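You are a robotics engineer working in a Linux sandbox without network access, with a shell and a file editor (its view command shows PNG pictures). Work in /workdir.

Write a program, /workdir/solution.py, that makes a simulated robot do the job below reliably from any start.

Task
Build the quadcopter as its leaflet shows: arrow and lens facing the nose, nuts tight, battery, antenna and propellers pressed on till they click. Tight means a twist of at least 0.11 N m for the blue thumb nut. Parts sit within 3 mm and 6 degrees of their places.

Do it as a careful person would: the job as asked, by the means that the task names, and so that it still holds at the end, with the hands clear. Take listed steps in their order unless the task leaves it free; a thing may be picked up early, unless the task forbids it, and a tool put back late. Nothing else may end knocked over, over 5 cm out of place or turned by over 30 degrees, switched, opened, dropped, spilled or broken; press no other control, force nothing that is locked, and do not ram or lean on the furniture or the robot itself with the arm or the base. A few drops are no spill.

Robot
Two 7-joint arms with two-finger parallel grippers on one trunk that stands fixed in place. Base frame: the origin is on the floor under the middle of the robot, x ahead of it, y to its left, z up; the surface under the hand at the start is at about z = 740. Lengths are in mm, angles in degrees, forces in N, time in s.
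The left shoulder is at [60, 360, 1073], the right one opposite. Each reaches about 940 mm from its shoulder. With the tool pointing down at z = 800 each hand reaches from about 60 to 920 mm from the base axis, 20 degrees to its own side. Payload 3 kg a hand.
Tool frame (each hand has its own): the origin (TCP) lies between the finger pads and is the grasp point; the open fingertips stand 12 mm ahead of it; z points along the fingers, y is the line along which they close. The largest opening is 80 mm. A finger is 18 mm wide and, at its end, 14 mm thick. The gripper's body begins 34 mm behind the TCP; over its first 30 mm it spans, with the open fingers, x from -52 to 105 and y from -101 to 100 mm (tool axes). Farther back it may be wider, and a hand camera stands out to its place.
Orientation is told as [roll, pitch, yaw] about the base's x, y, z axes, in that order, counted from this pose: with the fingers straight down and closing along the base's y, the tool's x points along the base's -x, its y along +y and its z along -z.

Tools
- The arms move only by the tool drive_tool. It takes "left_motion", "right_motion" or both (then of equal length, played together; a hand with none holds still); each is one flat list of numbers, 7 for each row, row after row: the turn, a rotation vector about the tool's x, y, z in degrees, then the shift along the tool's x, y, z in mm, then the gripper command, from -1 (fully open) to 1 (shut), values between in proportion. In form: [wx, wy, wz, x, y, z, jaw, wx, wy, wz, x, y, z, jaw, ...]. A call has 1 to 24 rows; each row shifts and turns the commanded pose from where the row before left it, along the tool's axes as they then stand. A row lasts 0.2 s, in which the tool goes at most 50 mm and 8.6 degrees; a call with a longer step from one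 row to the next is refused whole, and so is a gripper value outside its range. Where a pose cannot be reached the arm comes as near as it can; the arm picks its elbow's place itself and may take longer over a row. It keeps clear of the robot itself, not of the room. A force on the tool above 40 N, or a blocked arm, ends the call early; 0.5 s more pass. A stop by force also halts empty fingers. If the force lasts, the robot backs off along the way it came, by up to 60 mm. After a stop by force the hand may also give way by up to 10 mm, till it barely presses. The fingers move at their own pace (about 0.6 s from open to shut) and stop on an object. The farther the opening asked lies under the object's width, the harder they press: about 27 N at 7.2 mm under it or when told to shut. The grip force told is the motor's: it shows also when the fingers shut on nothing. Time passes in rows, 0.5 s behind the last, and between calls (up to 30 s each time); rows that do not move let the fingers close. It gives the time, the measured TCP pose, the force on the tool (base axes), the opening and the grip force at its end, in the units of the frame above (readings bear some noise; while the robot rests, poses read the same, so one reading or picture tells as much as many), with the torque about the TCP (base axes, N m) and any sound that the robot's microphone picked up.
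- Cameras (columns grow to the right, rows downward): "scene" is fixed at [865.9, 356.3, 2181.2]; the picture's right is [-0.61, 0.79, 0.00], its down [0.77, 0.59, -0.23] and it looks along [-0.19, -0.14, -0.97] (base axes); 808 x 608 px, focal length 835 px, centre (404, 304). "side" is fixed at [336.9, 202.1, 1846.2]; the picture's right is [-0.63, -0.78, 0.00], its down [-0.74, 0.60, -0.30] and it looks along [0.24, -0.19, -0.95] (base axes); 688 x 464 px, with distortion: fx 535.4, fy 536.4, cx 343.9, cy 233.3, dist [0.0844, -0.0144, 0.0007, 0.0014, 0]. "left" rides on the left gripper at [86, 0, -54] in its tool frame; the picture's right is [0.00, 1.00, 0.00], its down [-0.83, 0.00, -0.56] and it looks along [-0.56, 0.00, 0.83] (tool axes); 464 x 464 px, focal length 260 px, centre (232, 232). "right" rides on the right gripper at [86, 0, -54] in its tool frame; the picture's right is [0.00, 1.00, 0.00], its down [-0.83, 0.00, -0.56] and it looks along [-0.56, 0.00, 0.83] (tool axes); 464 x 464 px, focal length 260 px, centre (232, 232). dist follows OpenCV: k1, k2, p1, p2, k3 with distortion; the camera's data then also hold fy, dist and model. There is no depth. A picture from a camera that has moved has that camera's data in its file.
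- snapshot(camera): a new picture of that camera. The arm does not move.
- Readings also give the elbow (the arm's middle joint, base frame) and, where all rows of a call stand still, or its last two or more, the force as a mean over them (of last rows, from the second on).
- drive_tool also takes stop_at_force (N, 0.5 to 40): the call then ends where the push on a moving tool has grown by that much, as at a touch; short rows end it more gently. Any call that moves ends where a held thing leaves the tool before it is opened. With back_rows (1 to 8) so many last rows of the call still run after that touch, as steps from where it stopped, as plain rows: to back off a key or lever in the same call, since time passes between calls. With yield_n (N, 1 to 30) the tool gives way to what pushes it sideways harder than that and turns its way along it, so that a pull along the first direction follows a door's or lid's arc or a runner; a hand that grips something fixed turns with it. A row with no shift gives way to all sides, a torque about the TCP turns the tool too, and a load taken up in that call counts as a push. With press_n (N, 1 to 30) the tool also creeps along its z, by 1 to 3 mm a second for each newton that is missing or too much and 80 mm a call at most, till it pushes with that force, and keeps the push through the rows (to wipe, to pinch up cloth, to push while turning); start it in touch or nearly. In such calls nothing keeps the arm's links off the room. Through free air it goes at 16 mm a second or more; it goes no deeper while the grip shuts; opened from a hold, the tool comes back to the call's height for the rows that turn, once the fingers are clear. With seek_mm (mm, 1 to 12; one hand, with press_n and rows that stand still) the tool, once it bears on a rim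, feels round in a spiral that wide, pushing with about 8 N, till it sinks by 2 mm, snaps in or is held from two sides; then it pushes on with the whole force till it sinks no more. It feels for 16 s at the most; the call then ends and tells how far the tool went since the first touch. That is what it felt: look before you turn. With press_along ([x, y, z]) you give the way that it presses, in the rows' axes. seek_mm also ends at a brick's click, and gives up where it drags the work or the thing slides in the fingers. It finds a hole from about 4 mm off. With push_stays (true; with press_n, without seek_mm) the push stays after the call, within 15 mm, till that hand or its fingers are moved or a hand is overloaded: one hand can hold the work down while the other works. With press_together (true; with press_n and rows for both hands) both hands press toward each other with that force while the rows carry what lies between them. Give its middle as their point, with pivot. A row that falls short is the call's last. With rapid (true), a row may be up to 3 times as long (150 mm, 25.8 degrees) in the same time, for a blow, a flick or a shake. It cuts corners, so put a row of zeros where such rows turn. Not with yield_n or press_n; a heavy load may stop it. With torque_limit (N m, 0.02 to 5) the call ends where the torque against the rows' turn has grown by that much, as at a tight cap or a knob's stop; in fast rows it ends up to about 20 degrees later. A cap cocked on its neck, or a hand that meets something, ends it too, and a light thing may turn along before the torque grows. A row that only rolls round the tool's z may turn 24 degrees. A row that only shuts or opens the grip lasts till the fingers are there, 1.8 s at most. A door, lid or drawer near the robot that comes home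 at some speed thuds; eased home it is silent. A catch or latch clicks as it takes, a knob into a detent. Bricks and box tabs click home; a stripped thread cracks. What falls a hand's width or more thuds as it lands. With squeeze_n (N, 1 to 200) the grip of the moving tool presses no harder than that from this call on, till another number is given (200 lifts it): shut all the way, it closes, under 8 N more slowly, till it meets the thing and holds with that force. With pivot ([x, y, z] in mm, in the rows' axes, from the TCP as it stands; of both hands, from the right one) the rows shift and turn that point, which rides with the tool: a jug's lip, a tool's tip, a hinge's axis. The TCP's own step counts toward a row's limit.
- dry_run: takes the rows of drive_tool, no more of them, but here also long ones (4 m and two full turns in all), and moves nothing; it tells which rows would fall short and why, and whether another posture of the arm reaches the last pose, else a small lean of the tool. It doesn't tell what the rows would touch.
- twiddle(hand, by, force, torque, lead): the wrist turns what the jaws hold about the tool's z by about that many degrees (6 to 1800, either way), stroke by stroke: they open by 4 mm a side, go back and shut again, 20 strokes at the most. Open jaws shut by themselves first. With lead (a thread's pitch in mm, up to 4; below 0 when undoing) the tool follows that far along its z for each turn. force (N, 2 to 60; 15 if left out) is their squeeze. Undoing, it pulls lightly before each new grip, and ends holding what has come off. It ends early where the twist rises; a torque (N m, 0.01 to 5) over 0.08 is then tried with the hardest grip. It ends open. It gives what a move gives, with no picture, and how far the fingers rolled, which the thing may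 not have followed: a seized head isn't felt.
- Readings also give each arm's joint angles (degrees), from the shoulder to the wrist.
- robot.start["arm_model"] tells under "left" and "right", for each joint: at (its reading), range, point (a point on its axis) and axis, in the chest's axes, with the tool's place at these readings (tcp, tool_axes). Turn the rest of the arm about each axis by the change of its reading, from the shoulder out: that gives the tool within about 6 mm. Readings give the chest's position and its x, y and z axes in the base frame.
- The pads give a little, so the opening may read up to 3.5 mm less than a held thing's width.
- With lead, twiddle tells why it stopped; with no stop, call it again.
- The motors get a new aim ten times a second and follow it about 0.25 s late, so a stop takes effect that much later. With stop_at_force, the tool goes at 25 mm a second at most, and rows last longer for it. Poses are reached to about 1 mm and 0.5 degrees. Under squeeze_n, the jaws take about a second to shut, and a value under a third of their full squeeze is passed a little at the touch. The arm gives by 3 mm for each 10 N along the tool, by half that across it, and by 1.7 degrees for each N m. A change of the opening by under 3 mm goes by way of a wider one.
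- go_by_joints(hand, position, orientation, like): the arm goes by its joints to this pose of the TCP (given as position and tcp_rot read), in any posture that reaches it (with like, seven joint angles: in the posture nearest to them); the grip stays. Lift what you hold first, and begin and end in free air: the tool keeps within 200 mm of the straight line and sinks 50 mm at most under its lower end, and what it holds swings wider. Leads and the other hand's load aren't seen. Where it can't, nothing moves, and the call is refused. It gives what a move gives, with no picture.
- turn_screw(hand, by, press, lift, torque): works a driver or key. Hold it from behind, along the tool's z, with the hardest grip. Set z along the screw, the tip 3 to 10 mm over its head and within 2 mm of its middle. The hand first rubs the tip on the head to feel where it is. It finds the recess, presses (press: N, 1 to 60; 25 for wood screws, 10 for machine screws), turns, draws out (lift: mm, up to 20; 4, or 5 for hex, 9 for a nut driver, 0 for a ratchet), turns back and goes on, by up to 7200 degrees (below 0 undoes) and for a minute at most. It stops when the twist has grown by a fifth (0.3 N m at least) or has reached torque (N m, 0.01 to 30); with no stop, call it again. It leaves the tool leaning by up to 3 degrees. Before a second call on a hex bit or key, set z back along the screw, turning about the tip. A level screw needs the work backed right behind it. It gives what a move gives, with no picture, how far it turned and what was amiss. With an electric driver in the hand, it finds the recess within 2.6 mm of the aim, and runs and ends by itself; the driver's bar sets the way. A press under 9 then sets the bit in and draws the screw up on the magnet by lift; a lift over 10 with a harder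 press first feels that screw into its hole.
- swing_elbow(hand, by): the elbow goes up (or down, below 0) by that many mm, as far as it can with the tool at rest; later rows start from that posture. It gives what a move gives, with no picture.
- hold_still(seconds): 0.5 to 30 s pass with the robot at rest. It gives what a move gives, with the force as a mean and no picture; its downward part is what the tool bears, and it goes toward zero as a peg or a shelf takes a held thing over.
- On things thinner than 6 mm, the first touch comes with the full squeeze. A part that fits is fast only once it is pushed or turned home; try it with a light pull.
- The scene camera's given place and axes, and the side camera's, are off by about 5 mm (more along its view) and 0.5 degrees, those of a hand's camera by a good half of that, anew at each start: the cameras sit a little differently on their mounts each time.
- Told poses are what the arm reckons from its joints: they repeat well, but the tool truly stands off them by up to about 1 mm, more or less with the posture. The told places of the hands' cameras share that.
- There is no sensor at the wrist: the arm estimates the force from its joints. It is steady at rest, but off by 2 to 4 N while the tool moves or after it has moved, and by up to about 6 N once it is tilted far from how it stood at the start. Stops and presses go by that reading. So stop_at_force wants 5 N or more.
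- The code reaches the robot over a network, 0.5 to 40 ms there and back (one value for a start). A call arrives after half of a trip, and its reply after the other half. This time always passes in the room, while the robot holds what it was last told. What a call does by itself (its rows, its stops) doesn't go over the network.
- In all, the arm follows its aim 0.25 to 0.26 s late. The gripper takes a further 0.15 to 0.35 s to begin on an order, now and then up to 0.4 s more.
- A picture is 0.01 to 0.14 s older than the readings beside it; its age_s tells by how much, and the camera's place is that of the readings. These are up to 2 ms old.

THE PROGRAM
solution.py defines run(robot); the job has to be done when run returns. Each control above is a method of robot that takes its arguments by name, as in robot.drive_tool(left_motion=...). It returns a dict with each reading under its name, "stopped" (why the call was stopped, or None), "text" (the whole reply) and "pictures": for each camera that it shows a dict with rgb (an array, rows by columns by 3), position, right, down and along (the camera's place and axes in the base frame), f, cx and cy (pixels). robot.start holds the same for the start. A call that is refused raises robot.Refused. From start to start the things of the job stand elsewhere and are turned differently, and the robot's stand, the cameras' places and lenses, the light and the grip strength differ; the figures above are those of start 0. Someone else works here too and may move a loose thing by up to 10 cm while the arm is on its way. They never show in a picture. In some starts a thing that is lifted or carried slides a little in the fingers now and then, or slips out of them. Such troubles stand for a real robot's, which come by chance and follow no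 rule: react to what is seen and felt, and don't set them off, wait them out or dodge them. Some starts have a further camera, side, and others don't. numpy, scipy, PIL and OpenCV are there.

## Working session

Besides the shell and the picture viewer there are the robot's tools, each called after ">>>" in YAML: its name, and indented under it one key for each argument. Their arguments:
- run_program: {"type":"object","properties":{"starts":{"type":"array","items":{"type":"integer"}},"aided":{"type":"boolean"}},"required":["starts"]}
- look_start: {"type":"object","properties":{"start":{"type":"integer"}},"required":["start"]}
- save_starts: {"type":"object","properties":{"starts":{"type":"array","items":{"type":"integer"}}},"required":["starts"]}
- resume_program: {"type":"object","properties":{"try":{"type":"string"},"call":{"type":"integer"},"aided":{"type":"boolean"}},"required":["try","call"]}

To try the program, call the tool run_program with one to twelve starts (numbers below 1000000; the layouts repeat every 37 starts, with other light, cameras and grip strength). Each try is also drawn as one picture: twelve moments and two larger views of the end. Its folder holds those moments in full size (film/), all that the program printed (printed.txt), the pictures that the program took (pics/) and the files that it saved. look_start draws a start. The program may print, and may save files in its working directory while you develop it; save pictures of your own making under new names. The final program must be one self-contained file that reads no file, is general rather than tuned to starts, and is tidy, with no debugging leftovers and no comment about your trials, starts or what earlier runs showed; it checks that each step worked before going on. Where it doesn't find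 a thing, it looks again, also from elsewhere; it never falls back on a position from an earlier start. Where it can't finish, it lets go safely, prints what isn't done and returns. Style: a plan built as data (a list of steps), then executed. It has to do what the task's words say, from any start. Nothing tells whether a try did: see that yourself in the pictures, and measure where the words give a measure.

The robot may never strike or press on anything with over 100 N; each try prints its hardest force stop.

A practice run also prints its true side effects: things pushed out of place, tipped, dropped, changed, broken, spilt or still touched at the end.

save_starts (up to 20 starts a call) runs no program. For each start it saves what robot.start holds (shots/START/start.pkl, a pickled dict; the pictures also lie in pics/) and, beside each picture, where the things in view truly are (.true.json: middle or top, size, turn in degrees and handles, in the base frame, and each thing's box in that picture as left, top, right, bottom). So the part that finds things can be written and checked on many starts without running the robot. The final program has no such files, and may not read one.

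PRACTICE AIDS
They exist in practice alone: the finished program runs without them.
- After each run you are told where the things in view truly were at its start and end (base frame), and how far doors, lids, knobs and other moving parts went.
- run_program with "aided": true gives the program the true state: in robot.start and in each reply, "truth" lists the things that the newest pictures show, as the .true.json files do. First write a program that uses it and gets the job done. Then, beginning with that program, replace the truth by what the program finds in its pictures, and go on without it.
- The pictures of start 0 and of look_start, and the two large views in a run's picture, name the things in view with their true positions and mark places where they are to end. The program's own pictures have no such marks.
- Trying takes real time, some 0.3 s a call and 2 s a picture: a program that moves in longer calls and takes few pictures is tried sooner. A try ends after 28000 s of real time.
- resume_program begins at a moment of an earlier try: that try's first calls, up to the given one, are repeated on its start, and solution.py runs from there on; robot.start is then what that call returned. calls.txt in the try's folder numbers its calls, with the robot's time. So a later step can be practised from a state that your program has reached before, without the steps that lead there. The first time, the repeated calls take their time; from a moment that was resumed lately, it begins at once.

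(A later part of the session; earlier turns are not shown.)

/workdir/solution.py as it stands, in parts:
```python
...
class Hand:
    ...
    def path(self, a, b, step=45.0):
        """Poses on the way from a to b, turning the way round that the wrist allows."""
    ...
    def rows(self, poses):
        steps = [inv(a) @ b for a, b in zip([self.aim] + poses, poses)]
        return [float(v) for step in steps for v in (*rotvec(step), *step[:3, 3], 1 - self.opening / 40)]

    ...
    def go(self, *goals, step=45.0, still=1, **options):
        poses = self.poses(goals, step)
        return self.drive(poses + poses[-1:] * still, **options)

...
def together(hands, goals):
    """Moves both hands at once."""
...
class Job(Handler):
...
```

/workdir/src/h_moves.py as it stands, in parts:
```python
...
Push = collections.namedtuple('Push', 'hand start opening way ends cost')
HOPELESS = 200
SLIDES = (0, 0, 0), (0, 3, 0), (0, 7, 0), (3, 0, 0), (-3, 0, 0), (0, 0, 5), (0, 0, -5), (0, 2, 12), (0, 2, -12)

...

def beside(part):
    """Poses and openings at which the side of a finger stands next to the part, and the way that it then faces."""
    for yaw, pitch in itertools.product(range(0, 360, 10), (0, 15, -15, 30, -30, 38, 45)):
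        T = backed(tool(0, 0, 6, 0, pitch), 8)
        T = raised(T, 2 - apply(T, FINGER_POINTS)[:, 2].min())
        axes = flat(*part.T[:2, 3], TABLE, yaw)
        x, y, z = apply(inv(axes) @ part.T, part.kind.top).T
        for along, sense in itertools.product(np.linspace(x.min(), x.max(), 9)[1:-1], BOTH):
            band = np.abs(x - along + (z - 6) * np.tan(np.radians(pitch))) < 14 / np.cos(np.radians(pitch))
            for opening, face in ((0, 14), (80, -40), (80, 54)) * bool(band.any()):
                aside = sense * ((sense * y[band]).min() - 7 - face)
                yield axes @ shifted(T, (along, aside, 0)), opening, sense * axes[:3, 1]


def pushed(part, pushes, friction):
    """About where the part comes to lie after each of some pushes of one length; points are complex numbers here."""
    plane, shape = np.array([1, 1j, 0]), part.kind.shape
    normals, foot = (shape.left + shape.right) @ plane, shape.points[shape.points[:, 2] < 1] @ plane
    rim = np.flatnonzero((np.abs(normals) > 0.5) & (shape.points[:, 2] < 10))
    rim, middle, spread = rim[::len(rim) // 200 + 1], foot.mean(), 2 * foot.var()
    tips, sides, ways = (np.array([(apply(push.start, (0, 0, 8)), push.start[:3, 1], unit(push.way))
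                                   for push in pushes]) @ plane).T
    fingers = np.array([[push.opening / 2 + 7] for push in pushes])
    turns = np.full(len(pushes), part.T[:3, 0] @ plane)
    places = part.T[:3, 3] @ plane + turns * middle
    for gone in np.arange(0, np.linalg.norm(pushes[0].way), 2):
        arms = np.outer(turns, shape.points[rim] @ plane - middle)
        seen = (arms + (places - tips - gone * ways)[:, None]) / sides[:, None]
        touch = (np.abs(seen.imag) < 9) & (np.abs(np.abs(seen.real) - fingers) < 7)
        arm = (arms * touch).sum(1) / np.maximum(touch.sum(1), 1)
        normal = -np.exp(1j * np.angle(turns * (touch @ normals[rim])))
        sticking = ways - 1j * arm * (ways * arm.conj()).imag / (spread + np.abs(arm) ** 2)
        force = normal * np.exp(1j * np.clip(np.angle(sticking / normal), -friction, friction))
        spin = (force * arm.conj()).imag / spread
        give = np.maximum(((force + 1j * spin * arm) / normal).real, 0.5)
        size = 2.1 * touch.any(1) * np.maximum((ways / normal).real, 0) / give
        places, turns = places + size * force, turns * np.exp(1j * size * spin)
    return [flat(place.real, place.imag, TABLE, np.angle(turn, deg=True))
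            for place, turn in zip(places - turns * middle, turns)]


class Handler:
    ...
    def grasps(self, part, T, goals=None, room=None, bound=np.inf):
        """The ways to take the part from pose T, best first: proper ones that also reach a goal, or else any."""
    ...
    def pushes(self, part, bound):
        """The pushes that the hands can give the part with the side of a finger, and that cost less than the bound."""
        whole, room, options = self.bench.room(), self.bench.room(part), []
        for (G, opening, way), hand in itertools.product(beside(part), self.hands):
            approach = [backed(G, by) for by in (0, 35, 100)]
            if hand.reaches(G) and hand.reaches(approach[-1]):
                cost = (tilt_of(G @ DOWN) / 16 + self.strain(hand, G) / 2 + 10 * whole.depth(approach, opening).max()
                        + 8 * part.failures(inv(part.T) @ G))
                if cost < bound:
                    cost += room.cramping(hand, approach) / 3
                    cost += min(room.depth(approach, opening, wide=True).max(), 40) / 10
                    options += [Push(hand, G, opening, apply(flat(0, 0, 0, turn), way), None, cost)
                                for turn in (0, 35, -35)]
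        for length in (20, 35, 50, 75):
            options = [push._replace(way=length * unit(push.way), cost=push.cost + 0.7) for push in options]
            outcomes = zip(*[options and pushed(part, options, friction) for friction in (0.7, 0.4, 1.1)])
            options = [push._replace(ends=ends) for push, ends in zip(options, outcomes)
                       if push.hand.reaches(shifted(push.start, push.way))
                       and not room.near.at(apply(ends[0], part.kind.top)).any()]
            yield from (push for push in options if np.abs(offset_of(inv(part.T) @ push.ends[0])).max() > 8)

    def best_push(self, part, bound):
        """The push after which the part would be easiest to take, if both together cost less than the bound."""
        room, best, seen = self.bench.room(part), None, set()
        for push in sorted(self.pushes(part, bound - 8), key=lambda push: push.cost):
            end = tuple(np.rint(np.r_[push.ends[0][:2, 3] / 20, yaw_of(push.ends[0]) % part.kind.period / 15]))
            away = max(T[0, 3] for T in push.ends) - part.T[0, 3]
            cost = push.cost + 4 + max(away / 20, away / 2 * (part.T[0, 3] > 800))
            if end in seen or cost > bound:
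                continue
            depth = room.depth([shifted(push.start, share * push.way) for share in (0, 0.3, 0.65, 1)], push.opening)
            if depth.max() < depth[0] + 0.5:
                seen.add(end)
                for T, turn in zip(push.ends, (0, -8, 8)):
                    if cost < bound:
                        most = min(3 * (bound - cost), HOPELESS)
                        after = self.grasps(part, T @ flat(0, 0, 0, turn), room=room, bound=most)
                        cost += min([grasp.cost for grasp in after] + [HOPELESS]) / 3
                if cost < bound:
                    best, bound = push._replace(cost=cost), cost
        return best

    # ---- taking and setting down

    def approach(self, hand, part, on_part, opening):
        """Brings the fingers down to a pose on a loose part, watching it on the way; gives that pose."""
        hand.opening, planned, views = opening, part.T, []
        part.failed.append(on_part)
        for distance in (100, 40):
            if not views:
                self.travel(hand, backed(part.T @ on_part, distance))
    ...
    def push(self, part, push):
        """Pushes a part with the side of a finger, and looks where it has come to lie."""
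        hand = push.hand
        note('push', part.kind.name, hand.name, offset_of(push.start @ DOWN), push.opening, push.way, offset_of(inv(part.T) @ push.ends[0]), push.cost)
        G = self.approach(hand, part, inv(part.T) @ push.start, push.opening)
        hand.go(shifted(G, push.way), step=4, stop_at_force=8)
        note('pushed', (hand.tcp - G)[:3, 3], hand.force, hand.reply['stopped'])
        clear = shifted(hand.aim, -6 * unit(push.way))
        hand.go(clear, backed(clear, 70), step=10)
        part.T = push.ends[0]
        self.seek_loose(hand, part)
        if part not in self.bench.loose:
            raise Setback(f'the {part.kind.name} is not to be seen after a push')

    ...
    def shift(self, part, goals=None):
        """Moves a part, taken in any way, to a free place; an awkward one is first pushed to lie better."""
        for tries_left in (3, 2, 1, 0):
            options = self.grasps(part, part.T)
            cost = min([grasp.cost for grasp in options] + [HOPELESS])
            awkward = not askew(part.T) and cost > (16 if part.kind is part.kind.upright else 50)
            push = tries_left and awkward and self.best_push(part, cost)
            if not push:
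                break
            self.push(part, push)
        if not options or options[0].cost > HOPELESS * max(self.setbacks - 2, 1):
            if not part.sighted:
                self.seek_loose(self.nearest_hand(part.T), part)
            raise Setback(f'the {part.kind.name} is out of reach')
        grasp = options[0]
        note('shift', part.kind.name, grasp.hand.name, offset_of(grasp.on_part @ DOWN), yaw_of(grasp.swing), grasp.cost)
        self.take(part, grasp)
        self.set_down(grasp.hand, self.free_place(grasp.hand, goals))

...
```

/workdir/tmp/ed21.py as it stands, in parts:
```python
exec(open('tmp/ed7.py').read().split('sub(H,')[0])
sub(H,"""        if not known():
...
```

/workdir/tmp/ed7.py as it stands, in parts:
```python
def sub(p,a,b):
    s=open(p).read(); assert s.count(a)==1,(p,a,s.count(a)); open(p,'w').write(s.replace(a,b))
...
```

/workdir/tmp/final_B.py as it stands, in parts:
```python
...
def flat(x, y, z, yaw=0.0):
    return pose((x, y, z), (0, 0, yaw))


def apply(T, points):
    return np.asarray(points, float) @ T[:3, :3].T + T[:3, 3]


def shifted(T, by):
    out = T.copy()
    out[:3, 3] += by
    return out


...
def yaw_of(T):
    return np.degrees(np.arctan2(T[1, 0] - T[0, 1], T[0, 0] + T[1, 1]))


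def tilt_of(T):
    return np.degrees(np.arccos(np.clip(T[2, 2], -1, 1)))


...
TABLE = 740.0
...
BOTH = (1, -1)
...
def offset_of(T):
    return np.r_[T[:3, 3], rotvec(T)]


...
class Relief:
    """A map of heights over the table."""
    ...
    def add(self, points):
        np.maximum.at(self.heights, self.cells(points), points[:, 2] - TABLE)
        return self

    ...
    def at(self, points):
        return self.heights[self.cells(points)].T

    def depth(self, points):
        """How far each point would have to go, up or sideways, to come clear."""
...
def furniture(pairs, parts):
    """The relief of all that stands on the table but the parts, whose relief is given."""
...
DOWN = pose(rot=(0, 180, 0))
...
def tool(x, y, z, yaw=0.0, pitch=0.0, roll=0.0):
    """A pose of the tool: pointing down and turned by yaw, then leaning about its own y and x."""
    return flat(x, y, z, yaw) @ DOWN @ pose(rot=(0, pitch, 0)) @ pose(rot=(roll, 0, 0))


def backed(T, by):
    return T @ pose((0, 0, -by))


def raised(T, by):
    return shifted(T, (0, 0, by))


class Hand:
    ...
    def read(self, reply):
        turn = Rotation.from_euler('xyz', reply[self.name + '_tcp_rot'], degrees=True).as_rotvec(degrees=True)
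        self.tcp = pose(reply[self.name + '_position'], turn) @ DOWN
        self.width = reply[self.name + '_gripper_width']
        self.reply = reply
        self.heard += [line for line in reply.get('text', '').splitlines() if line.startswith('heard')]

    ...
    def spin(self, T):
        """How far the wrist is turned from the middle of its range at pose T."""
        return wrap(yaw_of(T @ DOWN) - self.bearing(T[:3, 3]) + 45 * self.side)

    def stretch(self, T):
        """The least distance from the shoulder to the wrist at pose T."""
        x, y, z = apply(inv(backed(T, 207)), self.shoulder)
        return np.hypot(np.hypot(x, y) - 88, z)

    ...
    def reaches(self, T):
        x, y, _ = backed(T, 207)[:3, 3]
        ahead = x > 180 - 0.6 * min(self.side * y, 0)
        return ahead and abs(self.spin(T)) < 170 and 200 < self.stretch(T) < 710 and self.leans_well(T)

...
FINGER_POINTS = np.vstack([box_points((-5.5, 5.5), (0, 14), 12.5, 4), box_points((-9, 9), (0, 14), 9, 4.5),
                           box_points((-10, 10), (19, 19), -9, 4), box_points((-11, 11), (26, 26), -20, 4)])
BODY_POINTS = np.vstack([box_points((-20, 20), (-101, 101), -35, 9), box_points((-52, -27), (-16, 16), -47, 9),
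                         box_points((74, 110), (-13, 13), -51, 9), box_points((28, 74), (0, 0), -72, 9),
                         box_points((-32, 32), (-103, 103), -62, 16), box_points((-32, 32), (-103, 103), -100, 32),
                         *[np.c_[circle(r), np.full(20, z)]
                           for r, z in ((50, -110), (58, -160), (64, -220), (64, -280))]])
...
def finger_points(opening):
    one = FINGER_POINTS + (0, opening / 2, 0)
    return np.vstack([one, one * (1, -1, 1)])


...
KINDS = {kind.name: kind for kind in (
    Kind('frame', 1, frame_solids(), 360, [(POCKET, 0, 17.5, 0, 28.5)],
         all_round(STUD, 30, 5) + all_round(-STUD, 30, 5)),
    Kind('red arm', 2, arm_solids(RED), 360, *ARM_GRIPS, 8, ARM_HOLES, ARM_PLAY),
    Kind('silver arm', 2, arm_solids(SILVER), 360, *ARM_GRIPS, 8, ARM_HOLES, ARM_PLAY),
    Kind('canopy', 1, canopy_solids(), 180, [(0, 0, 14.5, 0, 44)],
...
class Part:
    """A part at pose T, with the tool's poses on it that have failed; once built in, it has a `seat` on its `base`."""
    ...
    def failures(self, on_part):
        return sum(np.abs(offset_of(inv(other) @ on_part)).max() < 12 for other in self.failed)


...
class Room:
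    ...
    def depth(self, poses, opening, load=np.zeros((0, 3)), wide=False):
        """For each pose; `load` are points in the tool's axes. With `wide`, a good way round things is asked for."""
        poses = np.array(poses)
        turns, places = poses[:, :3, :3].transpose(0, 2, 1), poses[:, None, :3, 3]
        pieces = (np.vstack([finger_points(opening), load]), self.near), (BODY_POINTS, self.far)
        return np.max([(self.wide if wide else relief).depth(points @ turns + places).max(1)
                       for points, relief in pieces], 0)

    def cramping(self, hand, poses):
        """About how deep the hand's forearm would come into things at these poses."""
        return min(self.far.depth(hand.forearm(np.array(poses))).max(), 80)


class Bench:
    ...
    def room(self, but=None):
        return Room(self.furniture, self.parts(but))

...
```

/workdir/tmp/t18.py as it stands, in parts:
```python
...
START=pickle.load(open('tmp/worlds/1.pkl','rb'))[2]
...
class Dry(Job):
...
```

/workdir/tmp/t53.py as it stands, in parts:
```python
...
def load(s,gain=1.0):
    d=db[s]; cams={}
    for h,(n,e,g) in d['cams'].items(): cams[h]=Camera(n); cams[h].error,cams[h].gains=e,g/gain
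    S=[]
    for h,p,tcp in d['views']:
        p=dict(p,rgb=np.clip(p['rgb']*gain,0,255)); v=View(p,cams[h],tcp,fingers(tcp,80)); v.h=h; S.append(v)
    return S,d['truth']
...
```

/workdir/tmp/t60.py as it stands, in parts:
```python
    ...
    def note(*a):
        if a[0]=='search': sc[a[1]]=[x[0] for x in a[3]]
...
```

View /workdir/tmp/sheet.png

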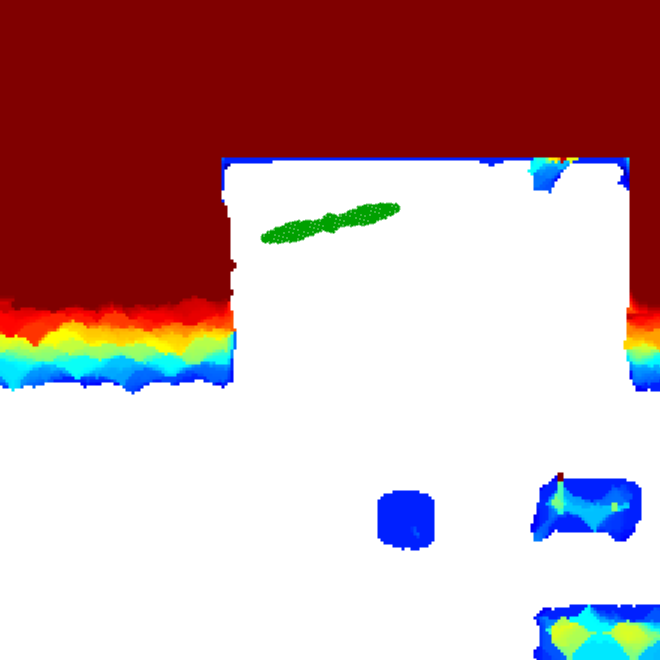

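```bash
cd /workdir && cp -r src tmp/src_B && cat > tmp/ed22.py <<'EOF'
exec(open('tmp/ed7.py').read().split('sub(H,')[0])
s=open(H).read()
a=s.index("def beside(part):"); b=s.index("def pushed(part")
s=s[:a]+'''def beside(part):
    """Ways to stand a finger next to the part: the pose, the opening, the way that it then faces, and a cost.

    It faces the part with its flat side or, to rake it towards the robot, with its narrow one."""
    for yaw, pitch in itertools.product(range(0, 360, 10), (0, 15, -15, 30, -30, 38, 45, 50)):
        T = backed(tool(0, 0, 6, 0, pitch), 8)
        T = raised(T, 2 - apply(T, FINGER_POINTS)[:, 2].min())
        axes, slant = flat(*part.T[:2, 3], TABLE, yaw), np.radians(pitch)
        x, y, z = apply(inv(axes) @ part.T, part.kind.top).T
        sheared = x + (z - 6) * np.tan(slant)
        for along, sense in itertools.product(np.linspace(x.min(), x.max(), 9)[1:-1], BOTH):
            band = np.abs(sheared - along) < 14 / np.cos(slant)
            for opening, face in ((0, 14), (80, -40), (80, 54)) * bool(band.any() and pitch < 50):
                aside = sense * ((sense * y[band]).min() - 7 - face)
                yield axes @ shifted(T, (along, aside, 0)), opening, sense * axes[:3, 1], 0
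        sense = -np.sign(axes[0, 0])
        for across in np.linspace(y.min(), y.max(), 9)[1:-1] if abs(axes[0, 0]) > 0.6 else ():
            for opening, finger in ((0, 0), (40, 27), (40, -27), (80, 47), (80, -47)):
                band = np.abs(np.abs(y - across + finger) - opening / 2 - 7) < 12
                along = sense * ((sense * sheared[band]).min(initial=99) - 9 / np.cos(slant) - 6)
                yield axes @ shifted(T, (along, across - finger, 0)), opening, sense * axes[:3, 0], 12


'''+s[b:]
open(H,'w').write(s)
sub(H,'''"""The pushes that the hands can give the part with the side of a finger, and that cost less than the bound."""''','''"""The pushes that the hands can give the part with a finger, and that cost less than the bound."""''')
sub(H,"for (G, opening, way), hand in itertools.product(beside(part), self.hands):","for (G, opening, way, effort), hand in itertools.product(beside(part), self.hands):")
sub(H,"            if hand.reaches(G) and hand.reaches(approach[-1]):","            if effort < bound and hand.reaches(G) and hand.reaches(approach[-1]):")
sub(H,"""                        + 8 * part.failures(inv(part.T) @ G))""","""                        + 8 * part.failures(inv(part.T) @ G) + effort)""")
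sub(H,"for length in (20, 35, 50, 75):","for length in (20, 35, 50, 75, 110):")
sub(H,'''"""The push after which the part would be easiest to take, if both together cost less than the bound."""''','''"""The push after which the part would be easiest to take, if both together cost less than the bound.

        Where it could not be taken after any push, it counts that it comes nearer to the drone's site."""''')
sub(H,"""                        most = min(3 * (bound - cost), HOPELESS)
                        after = self.grasps(part, T @ flat(0, 0, 0, turn), room=room, bound=most)
                        cost += min([grasp.cost for grasp in after] + [HOPELESS]) / 3
""","""                        was, now = (np.linalg.norm((place - self.site)[:2, 3]) for place in (part.T, T))
                        hopeless = HOPELESS - max(was - now, 0)
                        most = min(3 * (bound - cost), hopeless)
                        after = self.grasps(part, T @ flat(0, 0, 0, turn), room=room, bound=most)
                        cost += min([grasp.cost for grasp in after] + [hopeless]) / 3
""")
sub(H,'''"""Pushes a part with the side of a finger, and looks where it has come to lie."""''','''"""Pushes a part with a finger, and looks where it has come to lie."""''')
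EOF
python tmp/ed22.py; cat > tmp/t63.py <<'EOF'
import sys; A=sys.argv[1:]; sys.argv=sys.argv[:1]
exec(open('tmp/t18.py').read())
d=pickle.load(open('tmp/s36.pkl','rb'))
job=Dry(types.SimpleNamespace(start=START)); job.moves=0; job.bench.furniture=Relief(d['furn']); job.site=flat(442,1,740,16)
job.bench.loose=[Part(KINDS[k],T) for k,T in d['loose'] if k=='green propeller' and T[0,3]>650 or T[0,3]>900]
part=[p for p in job.bench.loose if p.T[0,3]>900][0]
op=Dry.push
def push(s,part,p): print('   start',offset_of(p.start@DOWN).round(),'stretch',round(p.hand.stretch(p.start)),[offset_of(T)[[0,1,5]].round() for T in p.ends]); op(s,part,p)
Dry.push=push
t=time.time(); job.shift(part); print(offset_of(part.T),time.time()-t)
EOF
python tmp/t63.py; cat tmp/t20.py | head -40
```

```text
   start [ 920. -413.  755.  -62.   11.  149.] stretch 694 [array([ 929., -274.,  131.]), array([ 929., -275.,  132.]), array([ 929., -274.,  130.])]
    push orange propeller [ 939. -302.] cost 188 lean 45 open 80 [17. 47.  0.] [29.  4.  0.  0.  0. 28.]
exec(open('/workdir/tmp/lib.py').read())
import sys
calls=[int(a) for a in sys.argv[3:]]; V=recviews(sys.argv[1],min(calls)-4,max(calls)+4)
ims=[]
for c in calls:
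    k=min(V,key=lambda k:abs(k-c)); im=V[k].image.astype(np.uint8).copy(); cv2.putText(im,str(k),(5,20),0,0.7,(255,255,0),2); ims.append(im)
show(ims,int(sys.argv[2]))Traceback (most recent call last):
  File "/workdir/tmp/t63.py", line 10, in <module>
    t=time.time(); job.shift(part); print(offset_of(part.T),time.time()-t)
                   ~~~~~~~~~^^^^^^
  File "/workdir/src/h_moves.py", line 614, in shift
    self.seek_loose(self.nearest_hand(part.T), part)
    ~~~~~~~~~~~~~~~^^^^^^^^^^^^^^^^^^^^^^^^^^^^^^^^^
  File "/workdir/src/h_moves.py", line 326, in seek_loose
    for views in self.views_of(hand, part.T[:3, 3]):
                 ~~~~~~~~~~~~~^^^^^^^^^^^^^^^^^^^^^
  File "/workdir/src/h_moves.py", line 318, in views_of
    self.travel(hand, self.lookout(hand, point, height, turn))
    ~~~~~~~~~~~^^^^^^^^^^^^^^^^^^^^^^^^^^^^^^^^^^^^^^^^^^^^^^^
  File "/workdir/src/h_moves.py", line 168, in travel
    self.park(other)
    ~~~~~~~~~^^^^^^^
  File "/workdir/src/h_moves.py", line 173, in park
    self.follow(hand, hand.parking, 160)
    ~~~~~~~~~~~^^^^^^^^^^^^^^^^^^^^^^^^^
  File "/workdir/src/h_moves.py", line 181, in follow
    done = hand.go(*corners, still=2, **({'stop_at_force': 10} if risky else {}))
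  File "/workdir/src/e_hand.py", line 122, in go
    return self.drive(poses + poses[-1:] * still, **options)
           ~~~~~~~~~~^^^^^^^^^^^^^^^^^^^^^^^^^^^^^^^^^^^^^^^
  File "/workdir/src/e_hand.py", line 105, in drive
    self.read(self.robot.drive_tool(**{self.name + '_motion': self.rows(batch)}, **options))
              ^^^^^^^^^^^^^^^^^^^^^
AttributeError: 'types.SimpleNamespace' object has no attribute 'drive_tool'
```

```bash
cd /workdir && cat > tmp/t64.py <<'EOF'
exec(open('tmp/t63.py').read().split('op=Dry.push')[0])
h=job.hands[1]; whole=job.bench.room(); R=[]
print(h.shoulder)
for G,opening,way,effort in beside(part):
    if not effort: continue
    ap=[backed(G,b) for b in (0,35,100)]
    fing=whole.near.depth(apply(G,finger_points(opening))).max(); body=whole.far.depth(apply(G,BODY_POINTS))
    pitch=np.degrees(np.arctan2(G[2,0],-G[2,2]))
    R.append((max(h.stretch(G)-710,0)+max(fing,body.max()),round(h.stretch(G)),round(h.spin(G)),h.reaches(G),round(fing,1),round(body.max(),1),BODY_POINTS[body.argmax()].round().tolist(),G[:3,3].round().tolist(),round(yaw_of(G@DOWN)),round(pitch),opening,whole.depth(ap,opening).round(1).tolist(),round(job.bench.room(part).cramping(h,ap))))
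R=[r for r in R if abs(r[2])<175]
R.sort(key=lambda r:r[0])
for r in R[:25]: print(*r[1:])
print(job.bench.furniture.at(np.array([[x,y] for y in (-302.,-400.,-440) for x in (985,990,993,996,999)])))
EOF
python tmp/t64.py
```

```text
[  59.9 -359.8 1073.1]
721 106 False 0.0 3.2 [20.0, -101.0, -35.0] [946.0, -373.0, 755.0] 150 50 80 [3.2, 10.5, 29.4] 0
721 108 False 0.0 3.2 [20.0, -101.0, -35.0] [947.0, -399.0, 755.0] 150 50 80 [3.2, 0.0, 0.0] 0
718 115 False 0.0 6.3 [-32.0, -103.0, -100.0] [947.0, -355.0, 755.0] 160 50 80 [6.3, 16.8, 16.8] 0
722 125 False 0.0 3.2 [110.0, -13.0, -51.0] [952.0, -352.0, 755.0] 170 50 80 [3.2, 3.2, 0.0] 0
722 107 False 3.2 3.2 [20.0, -101.0, -35.0] [948.0, -387.0, 755.0] 150 50 80 [3.2, 0.0, 6.3] 0
723 116 False 0.0 3.2 [110.0, -13.0, -51.0] [952.0, -370.0, 755.0] 160 50 80 [3.2, 0.0, 10.5] 0
723 107 False 0.0 6.3 [20.0, -101.0, -35.0] [946.0, -398.0, 755.0] 150 45 80 [6.3, 0.0, 0.0] 0
723 106 False 0.0 6.3 [20.0, -101.0, -35.0] [946.0, -373.0, 755.0] 150 45 80 [6.3, 6.3, 16.8] 0
719 105 False 0.0 10.5 [-32.0, -103.0, -100.0] [941.0, -358.0, 755.0] 150 45 80 [10.5, 29.4, 29.4] 0
720 98 False 0.0 10.5 [20.0, -101.0, -35.0] [938.0, -399.0, 755.0] 140 50 80 [10.5, 0.0, 16.3] 0
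720 115 False 0.0 10.5 [110.0, -13.0, -51.0] [947.0, -355.0, 755.0] 160 45 80 [10.5, 16.8, 10.5] 0
721 124 False 0.0 10.5 [110.0, -13.0, -51.0] [950.0, -338.0, 755.0] 170 45 80 [10.5, 16.8, 16.8] 0
721 124 False 0.0 10.5 [-32.0, -103.0, -62.0] [951.0, -338.0, 755.0] 170 50 80 [10.5, 16.8, 16.8] 0
726 117 False 0.0 6.3 [110.0, -13.0, -51.0] [954.0, -397.0, 755.0] 160 50 80 [6.3, 0.0, 0.0] 0
726 117 False 0.0 6.3 [110.0, -13.0, -51.0] [955.0, -384.0, 755.0] 160 50 80 [6.3, 0.0, 0.0] 0
722 95 False 0.0 10.5 [20.0, -101.0, -35.0] [938.0, -363.0, 755.0] 140 50 80 [10.5, 29.4, 74.8] 0
717 105 False 0.0 16.8 [-32.0, -103.0, -100.0] [941.0, -358.0, 755.0] 150 50 80 [16.8, 29.4, 30.1] 0
724 107 False 0.0 10.5 [110.0, -13.0, -51.0] [947.0, -386.0, 755.0] 150 45 80 [10.5, 0.0, 3.2] 0
735 -65 False 0.0 0.0 [-20.0, -101.0, -35.0] [947.0, -355.0, 756.0] -20 -30 80 [0.0, 6.3, 10.5] 0
736 -56 False 0.0 0.0 [-20.0, -101.0, -35.0] [951.0, -352.0, 756.0] -10 -30 80 [0.0, 0.0, 0.0] 0
728 125 False 0.0 10.5 [110.0, -13.0, -51.0] [958.0, -367.0, 755.0] 170 50 80 [10.5, 0.0, 0.0] 0
722 97 False 0.0 16.8 [20.0, -101.0, -35.0] [938.0, -398.0, 755.0] 140 45 80 [16.8, 0.0, 16.8] 0
722 124 False 0.0 16.8 [110.0, -13.0, -51.0] [951.0, -352.0, 755.0] 170 45 80 [16.8, 3.2, 0.0] 0
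729 134 False 0.0 10.5 [110.0, -13.0, -51.0] [958.0, -349.0, 755.0] 180 50 80 [10.5, 0.0, 0.0] 0
729 133 False 0.0 10.5 [110.0, -13.0, -51.0] [959.0, -335.0, 755.0] 180 50 80 [10.5, 3.2, 0.0] 0
[  0.   0.  20. 320. 320.   0.   0.  20. 320. 320.   0.  20.  20. 320. 320.]
```

```bash
cd /workdir && cat > tmp/ed23.py <<'EOF'
exec(open('tmp/ed7.py').read().split('sub(H,')[0])
s=open(H).read()
a=s.index('    def best_push('); b=s.index("    # ---- taking and setting down")
s=s[:a]+'''    def hardship(self, part, T, room, bound=np.inf):
        """What it costs to take the part from pose T. Beyond what is bearable this grows but slowly, with that cost
        and with the way to the drone's site, so that pushes can work towards a grasp."""
        most = bound if bound < BEARABLE else BEARABLE * np.exp(min(bound - BEARABLE, 120) / 30)
        cost = min([grasp.cost for grasp in self.grasps(part, T, room=room, bound=most)] + [BEARABLE * np.exp(4)])
        way = np.linalg.norm((T - self.site)[:2, 3])
        return cost if cost < BEARABLE else BEARABLE + 30 * np.log(cost / BEARABLE) + way / 2

    def best_push(self, part):
        """The push after which the part would be easiest to take, if that is better than taking it now."""
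        room, best, seen = self.bench.room(part), None, set()
        bound = self.hardship(part, part.T, room)
        for push in sorted(self.pushes(part, min(bound - 8, BEARABLE)), key=lambda push: push.cost):
            end = tuple(np.rint(np.r_[push.ends[0][:2, 3] / 20, yaw_of(push.ends[0]) % part.kind.period / 15]))
            away = max(T[0, 3] for T in push.ends) - part.T[0, 3]
            cost = push.cost + 4 + max(away / 20, away / 2 * (part.T[0, 3] > 800))
            if end in seen or cost > bound:
                continue
            depth = room.depth([shifted(push.start, share * push.way) for share in (0, 0.3, 0.65, 1)], push.opening)
            if depth.max() < depth[0] + 0.5:
                seen.add(end)
                for T, turn in zip(push.ends, (0, -8, 8)):
                    if cost < bound:
                        cost += self.hardship(part, T @ flat(0, 0, 0, turn), room, 3 * (bound - cost)) / 3
                if cost < bound:
                    best, bound = push._replace(cost=cost), cost
        return best

'''+s[b:]
open(H,'w').write(s)
sub(H,"HOPELESS = 200\n","BEARABLE, HOPELESS = 100, 200\n")
sub(H,"push = tries_left and awkward and self.best_push(part, cost)","push = tries_left and awkward and self.best_push(part)")
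EOF
python tmp/ed23.py; python tmp/t63.py 2>&1 | grep -v "^  File\|^    [a-z~^]*[(.^~]" | head -20
```

```text
   start [ 895. -390.  755.  -49.   13.  143.] stretch 679 [array([ 940., -301.,  132.]), array([ 940., -301.,  132.]), array([ 940., -299.,  132.])]
    push orange propeller [ 939. -302.] cost 452 lean 37 open 80 [32. 15.  0.] [ 1. -2.  0.  0.  0. 29.]
Traceback (most recent call last):
AttributeError: 'types.SimpleNamespace' object has no attribute 'drive_tool'
```

```bash
cd /workdir && cat > tmp/t65.py <<'EOF'
exec(open('tmp/t63.py').read().split('op=Dry.push')[0])
room=job.bench.room(part); T0=part.T
def best(T):
    g=job.grasps(part,T,room=room); return (round(g[0].cost),round(yaw_of(T@g[0].on_part@DOWN)),round(tilt_of(T@g[0].on_part@DOWN))) if g else None
for dx,dy in ((0,0),(0,-20),(0,-40),(0,-70),(-20,0),(-20,-20),(-40,0)):
    print(dx,dy,[(yaw,best(flat(939+dx,-302+dy,740,yaw))) for yaw in range(0,180,20)])
for yaw in [int(a) for a in A]:
    part.T=flat(939,-302,740,yaw); t=time.time(); ps=list(job.pushes(part,100))
    ends={}
    for p in sorted(ps,key=lambda p:p.cost):
        depth = room.depth([shifted(p.start, share * p.way) for share in (0, 0.3, 0.65, 1)], p.opening)
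        if depth.max()<depth[0]+0.5: ends.setdefault(tuple(np.rint(np.r_[p.ends[0][:2, 3] / 20, yaw_of(p.ends[0]) % 180 / 15]).astype(int).tolist()),round(p.cost))
    print(yaw,len(ps),{(k[0]*20,k[1]*20,k[2]*15):v for k,v in ends.items()},time.time()-t)
EOF
python tmp/t65.py 103 132 160
```

```text
0 0 [(0, (163, 180, 45)), (20, (252, -175, 45)), (40, (256, -170, 45)), (60, (387, -165, 45)), (80, (392, -145, 45)), (100, (3777, 163, 45)), (120, (643, -177, 45)), (140, (386, -175, 45)), (160, (172, -170, 45))]
0 -20 [(0, (35, 180, 45)), (20, (19, -160, 45)), (40, (44, -170, 45)), (60, (48, -165, 45)), (80, (52, -160, 45)), (100, (644, 162, 39)), (120, (264, -177, 45)), (140, (47, -175, 45)), (160, (38, 175, 45))]
0 -40 [(0, (15, 180, 45)), (20, (19, -163, 45)), (40, (32, -155, 38)), (60, (45, -165, 45)), (80, (118, -160, 45)), (100, (222, 162, 39)), (120, (48, 180, 45)), (140, (41, 170, 45)), (160, (22, 160, 38))]
0 -70 [(0, (15, 180, 45)), (20, (21, -163, 45)), (40, (41, -170, 45)), (60, (47, -168, 45)), (80, (183, -160, 45)), (100, (49, 160, 45)), (120, (29, 150, 45)), (140, (24, 155, 45)), (160, (16, 160, 45))]
-20 0 [(0, (23, -165, 45)), (20, (22, -160, 45)), (40, (25, 55, 30)), (60, (78, -120, 38)), (80, (30, 50, 30)), (100, (2886, 130, 38)), (120, (625, -178, 39)), (140, (368, -175, 38)), (160, (40, -155, 38))]
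-20 -20 [(0, (16, 180, 38)), (20, (11, -160, 45)), (40, (16, 38, 31)), (60, (27, 43, 31)), (80, (32, -160, 45)), (100, (625, 162, 39)), (120, (161, -178, 39)), (140, (29, -175, 38)), (160, (20, 175, 38))]
-40 0 [(0, (21, 15, 30)), (20, (17, 20, 30)), (40, (21, 55, 20)), (60, (18, 60, 20)), (80, (22, 65, 30)), (100, (35, 54, 21)), (120, (168, -120, 45)), (140, (247, -157, 45)), (160, (62, 42, 31))]
103 298 {(940, -300, 120): 4, (940, -300, 105): 4, (940, -300, 135): 5, (940, -280, 120): 6, (940, -280, 105): 7, (920, -280, 135): 7, (940, -300, 90): 8, (940, -280, 90): 10, (940, -280, 135): 45} 3.186199903488159
132 368 {(940, -300, 120): 4, (940, -300, 135): 5, (960, -320, 120): 5, (940, -300, 105): 5, (940, -280, 105): 7, (940, -280, 135): 7, (940, -280, 90): 7, (940, -320, 120): 8, (960, -320, 105): 9} 3.2131617069244385
160 179 {(940, -300, 135): 4, (940, -300, 150): 7, (940, -280, 135): 9} 3.0330355167388916
```

```bash
cd /workdir && cat build.py | head -20; cat > exp/e20.py <<'EOF'


def run(robot):
    job=Job(robot); h=job.hands[1]
    together(job.hands,[x.parking for x in job.hands])
    def pose_at(yaw,pitch,want,z=860):
        lo,hi=600,1200
        for _ in range(30):
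            m=(lo+hi)/2; T=tool(m,-350,z,yaw,pitch)
            lo,hi=(m,hi) if h.stretch(T)<want else (lo,m)
        return T
    h.go(tool(600,-380,1000,0,0))
    for yaw,pitch in ((180,45),(160,50),(195,45),(0,-30),(-20,-30)):
        for want in (706,710,713,716,719,722):
            T=pose_at(yaw,pitch,want,756)
            step=inv(h.aim)@T
            try:
                ps=h.path(h.aim,T,60)
                ps=ps[::max(len(ps)//20+1,1)]+[T]
                r=robot.dry_run(right_motion=h.rows(ps))
                print(yaw,pitch,want,round(h.spin(T)),T[:3,3].round(),r['text'][:330].replace('\n',' | '))
            except Exception as e: print('ERR',e)
    for yaw,pitch in ((180,45),):
        h.go(tool(700,-380,950,yaw,pitch))
        for want in (690,706,710,713,716,719,722):
            T=pose_at(yaw,pitch,want,860)
            if T[0,3]>975: continue
            T=pose_at(yaw,pitch,want,790)
            h.go(T,step=8,still=3,stop_at_force=10); print('drive',want,T[:3,3].round(1),offset_of(inv(T)@h.tcp).round(1),h.force,h.reply['right_joint angles'],h.reply['text'][:200].replace('\n',' | '))
EOF
python - <<'EOF'
s=open('/workdir/exp/e20.py').read()
s=s.replace("""        h.go(tool(700,-380,950,yaw,pitch))
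        for want in (690,706,710,713,716,719,722):
            T=pose_at(yaw,pitch,want,860)
            if T[0,3]>975: continue
            T=pose_at(yaw,pitch,want,790)
""","""        h.go(tool(700,-385,950,yaw,pitch))
        for want in (660,690,706,710,713,716,719):
            T=shifted(pose_at(yaw,pitch,want,770),(0,-35,0))
            if T[0,3]>958: continue
""")
open('/workdir/exp/e20.py','w').write(s)
EOF
python build.py exp/e20.py && python - <<'EOF'
s=open('/workdir/solution.py').read()
if 'def note' not in s: open('/workdir/solution.py','a').write('\n\ndef note(*a): pass\n')
EOF
python -c "import solution"
```

```text
"""build.py [extra files...]: concatenates src/*.py (+ extras) into solution.py"""
import glob,sys
files=sorted(glob.glob('/workdir/src/*.py'))+sys.argv[1:]
open('/workdir/solution.py','w').write(''.join(open(f).read() for f in files))
print('built',len(files),'files')
built 10 files
```

>>> run_program:
  starts: [36]
  aided: true

```text
start 36: the program ran to its end; ended at 36 s after 42 calls; force stops 0; side effects: none; picture: runs/046_start36/film.png
truly, at the start (base frame, mm): carbon frame middle [502.0, -10.0, 766.0], turned 94.0 degrees; red motor arm middle [378.0, 127.0, 760.0], turned -49.0 degrees; silver motor arm middle [598.0, 124.0, 760.0], turned 104.0 degrees; red motor arm middle [621.0, 416.0, 760.0], turned 118.0 degrees; silver motor arm middle [524.0, 251.0, 760.0], turned 9.0 degrees; green power board middle [719.0, 219.0, 748.0], turned -67.0 degrees; blue flight controller middle [747.0, 409.0, 744.0], turned 82.0 degrees; white camera middle [741.0, 14.0, 754.0], turned -108.0 degrees; green canopy middle [781.0, 329.0, 750.0], turned 113.0 degrees; orange propeller middle [936.0, -302.0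, 745.0], turned -167.0 degrees; green propeller middle [530.0, -229.0, 745.0], turned -112.0 degrees; orange propeller middle [393.0, -396.0, 745.0], turned 83.0 degrees; green propeller middle [702.0, -218.0, 745.0], turned -113.0 degrees; blue thumb nut middle [705.0, -73.0, 746.0], turned 62.0 degrees; blue thumb nut middle [680.0, -148.0, 746.0], turned -154.0 degrees; yellow banded battery middle [651.0, -4.0, 753.0], turned -72.0 degrees
truly, at the end (base frame, mm): carbon frame middle [502.0, -10.0, 766.0], turned 94.0 degrees; red motor arm middle [378.0, 127.0, 760.0], turned -49.0 degrees; silver motor arm middle [598.0, 124.0, 760.0], turned 104.0 degrees; red motor arm middle [621.0, 416.0, 760.0], turned 118.0 degrees; silver motor arm middle [524.0, 251.0, 760.0], turned 9.0 degrees; green power board middle [719.0, 219.0, 748.0], turned -67.0 degrees; blue flight controller middle [747.0, 409.0, 744.0], turned 82.0 degrees; white camera middle [741.0, 14.0, 754.0], turned -108.0 degrees; green canopy middle [781.0, 329.0, 750.0], turned 113.0 degrees; orange propeller middle [936.0, -302.0, 745.0], turned -167.0 degrees; green propeller middle [530.0, -229.0, 745.0], turned -112.0 degrees; orange propeller middle [393.0, -396.0, 745.0], turned 83.0 degrees; green propeller middle [702.0, -218.0, 745.0], turned -113.0 degrees; blue thumb nut middle [705.0, -73.0, 746.0], turned 62.0 degrees; blue thumb nut middle [680.0, -148.0, 746.0], turned -154.0 degrees; yellow banded battery middle [651.0, -4.0, 753.0], turned -72.0 degrees
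row 7: the arm is stretched; short by 3.0 mm and 0.0 degrees; no clear posture reaches the last pose from here)
drive 660 [ 891.4 -385.   770. ] [-1.2  1.5  1.  -0.   0.   0. ] [-0.2  0.9  1.1] [-16.8, 72.9, 14.1, 63.6, -70.8, 1.0, -127.6] time: 26.4 | left_position: [344.4, 499.8, 1119.4] | left_tcp_rot: [0.0, -0.1, 0.1] | left_contact_force: [1.3, -0.8, 1.4] | left_mean force: [1.53, -0.8, 1.22] | left_wrist_torque: [0.13, 0.21, -0.06] | left_gri
drive 690 [ 923.1 -385.   770. ] [-1.2  1.5  0.7 -0.1 -0.   0. ] [ 0.3 -1.2  0.5] [-18.6, 81.4, 24.6, 52.1, -63.3, 8.2, -144.1] time: 28.8 | left_position: [344.3, 499.9, 1119.4] | left_tcp_rot: [0.0, -0.1, 0.1] | left_contact_force: [1.8, -0.2, -0.4] | left_mean force: [1.68, -0.02, -0.24] | left_wrist_torque: [0.02, 0.21, -0.03] | left_
drive 706 [ 940. -385.  770.] [-1.   1.7  0.6 -0.1 -0.   0.1] [-1.7 -0.8 -1.5] [-17.4, 87.7, 30.3, 42.0, -58.6, 12.8, -154.4] time: 30.6 | left_position: [344.4, 499.8, 1119.4] | left_tcp_rot: [0.0, -0.1, 0.1] | left_contact_force: [0.3, -0.7, 1.0] | left_mean force: [0.78, -0.64, 1.01] | left_wrist_torque: [-0.02, 0.1, 0.01] | left_gri
drive 710 [ 944.2 -385.   770. ] [-1.4  1.8  0.7 -0.1 -0.   0. ] [-0.9 -0.4 -1.9] [-16.5, 89.8, 32.0, 38.4, -57.0, 14.2, -157.6] time: 32.0 | left_position: [344.3, 499.8, 1119.4] | left_tcp_rot: [0.0, -0.1, 0.1] | left_contact_force: [0.2, -0.9, 0.4] | left_mean force: [0.28, -0.6, 0.4] | left_wrist_torque: [0.16, 0.11, 0.08] | left_gripp
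drive 713 [ 947.4 -385.   770. ] [-1.5  1.8  0.5 -0.1 -0.   0. ] [-0.9 -1.  -1.2] [-15.6, 91.7, 33.4, 35.0, -55.5, 15.5, -160.5] time: 33.3 | left_position: [344.3, 499.9, 1119.3] | left_tcp_rot: [0.0, -0.1, 0.1] | left_contact_force: [-0.4, -0.8, 0.8] | left_mean force: [-0.3, -0.94, 0.68] | left_wrist_torque: [0.17, 0.15, 0.06] | left_gr
drive 716 [ 950.5 -385.   770. ] [-1.3  1.8  0.8 -0.1 -0.   0.1] [ 0.   0.2 -0.4] [-13.6, 95.0, 35.5, 28.8, -52.6, 17.6, -165.4] time: 34.6 | left_position: [344.4, 499.8, 1119.4] | left_tcp_rot: [0.0, -0.1, 0.1] | left_contact_force: [0.0, 0.3, 0.9] | left_mean force: [-0.07, -0.17, 1.06] | left_wrist_torque: [0.03, 0.09, 0.03] | left_gri
drive 719 [ 953.7 -385.   770. ] [-1.6  1.4  0.1 -0.1  0.1 -0.2] [-0.6 -0.8 -0.5] [-6.3, 94.6, 15.0, 25.1, -19.8, 16.2, -177.0] time: 36.5 | left_position: [344.3, 500.0, 1119.4] | left_tcp_rot: [0.0, -0.1, 0.1] | left_contact_force: [0.5, 0.1, 1.0] | left_mean force: [0.12, 0.11, 0.45] | left_wrist_torque: [0.05, 0.2, -0.01] | left_gripp
```

```bash
cd /workdir && cp tmp/final_B.py solution.py
```

```text
(no output)
```

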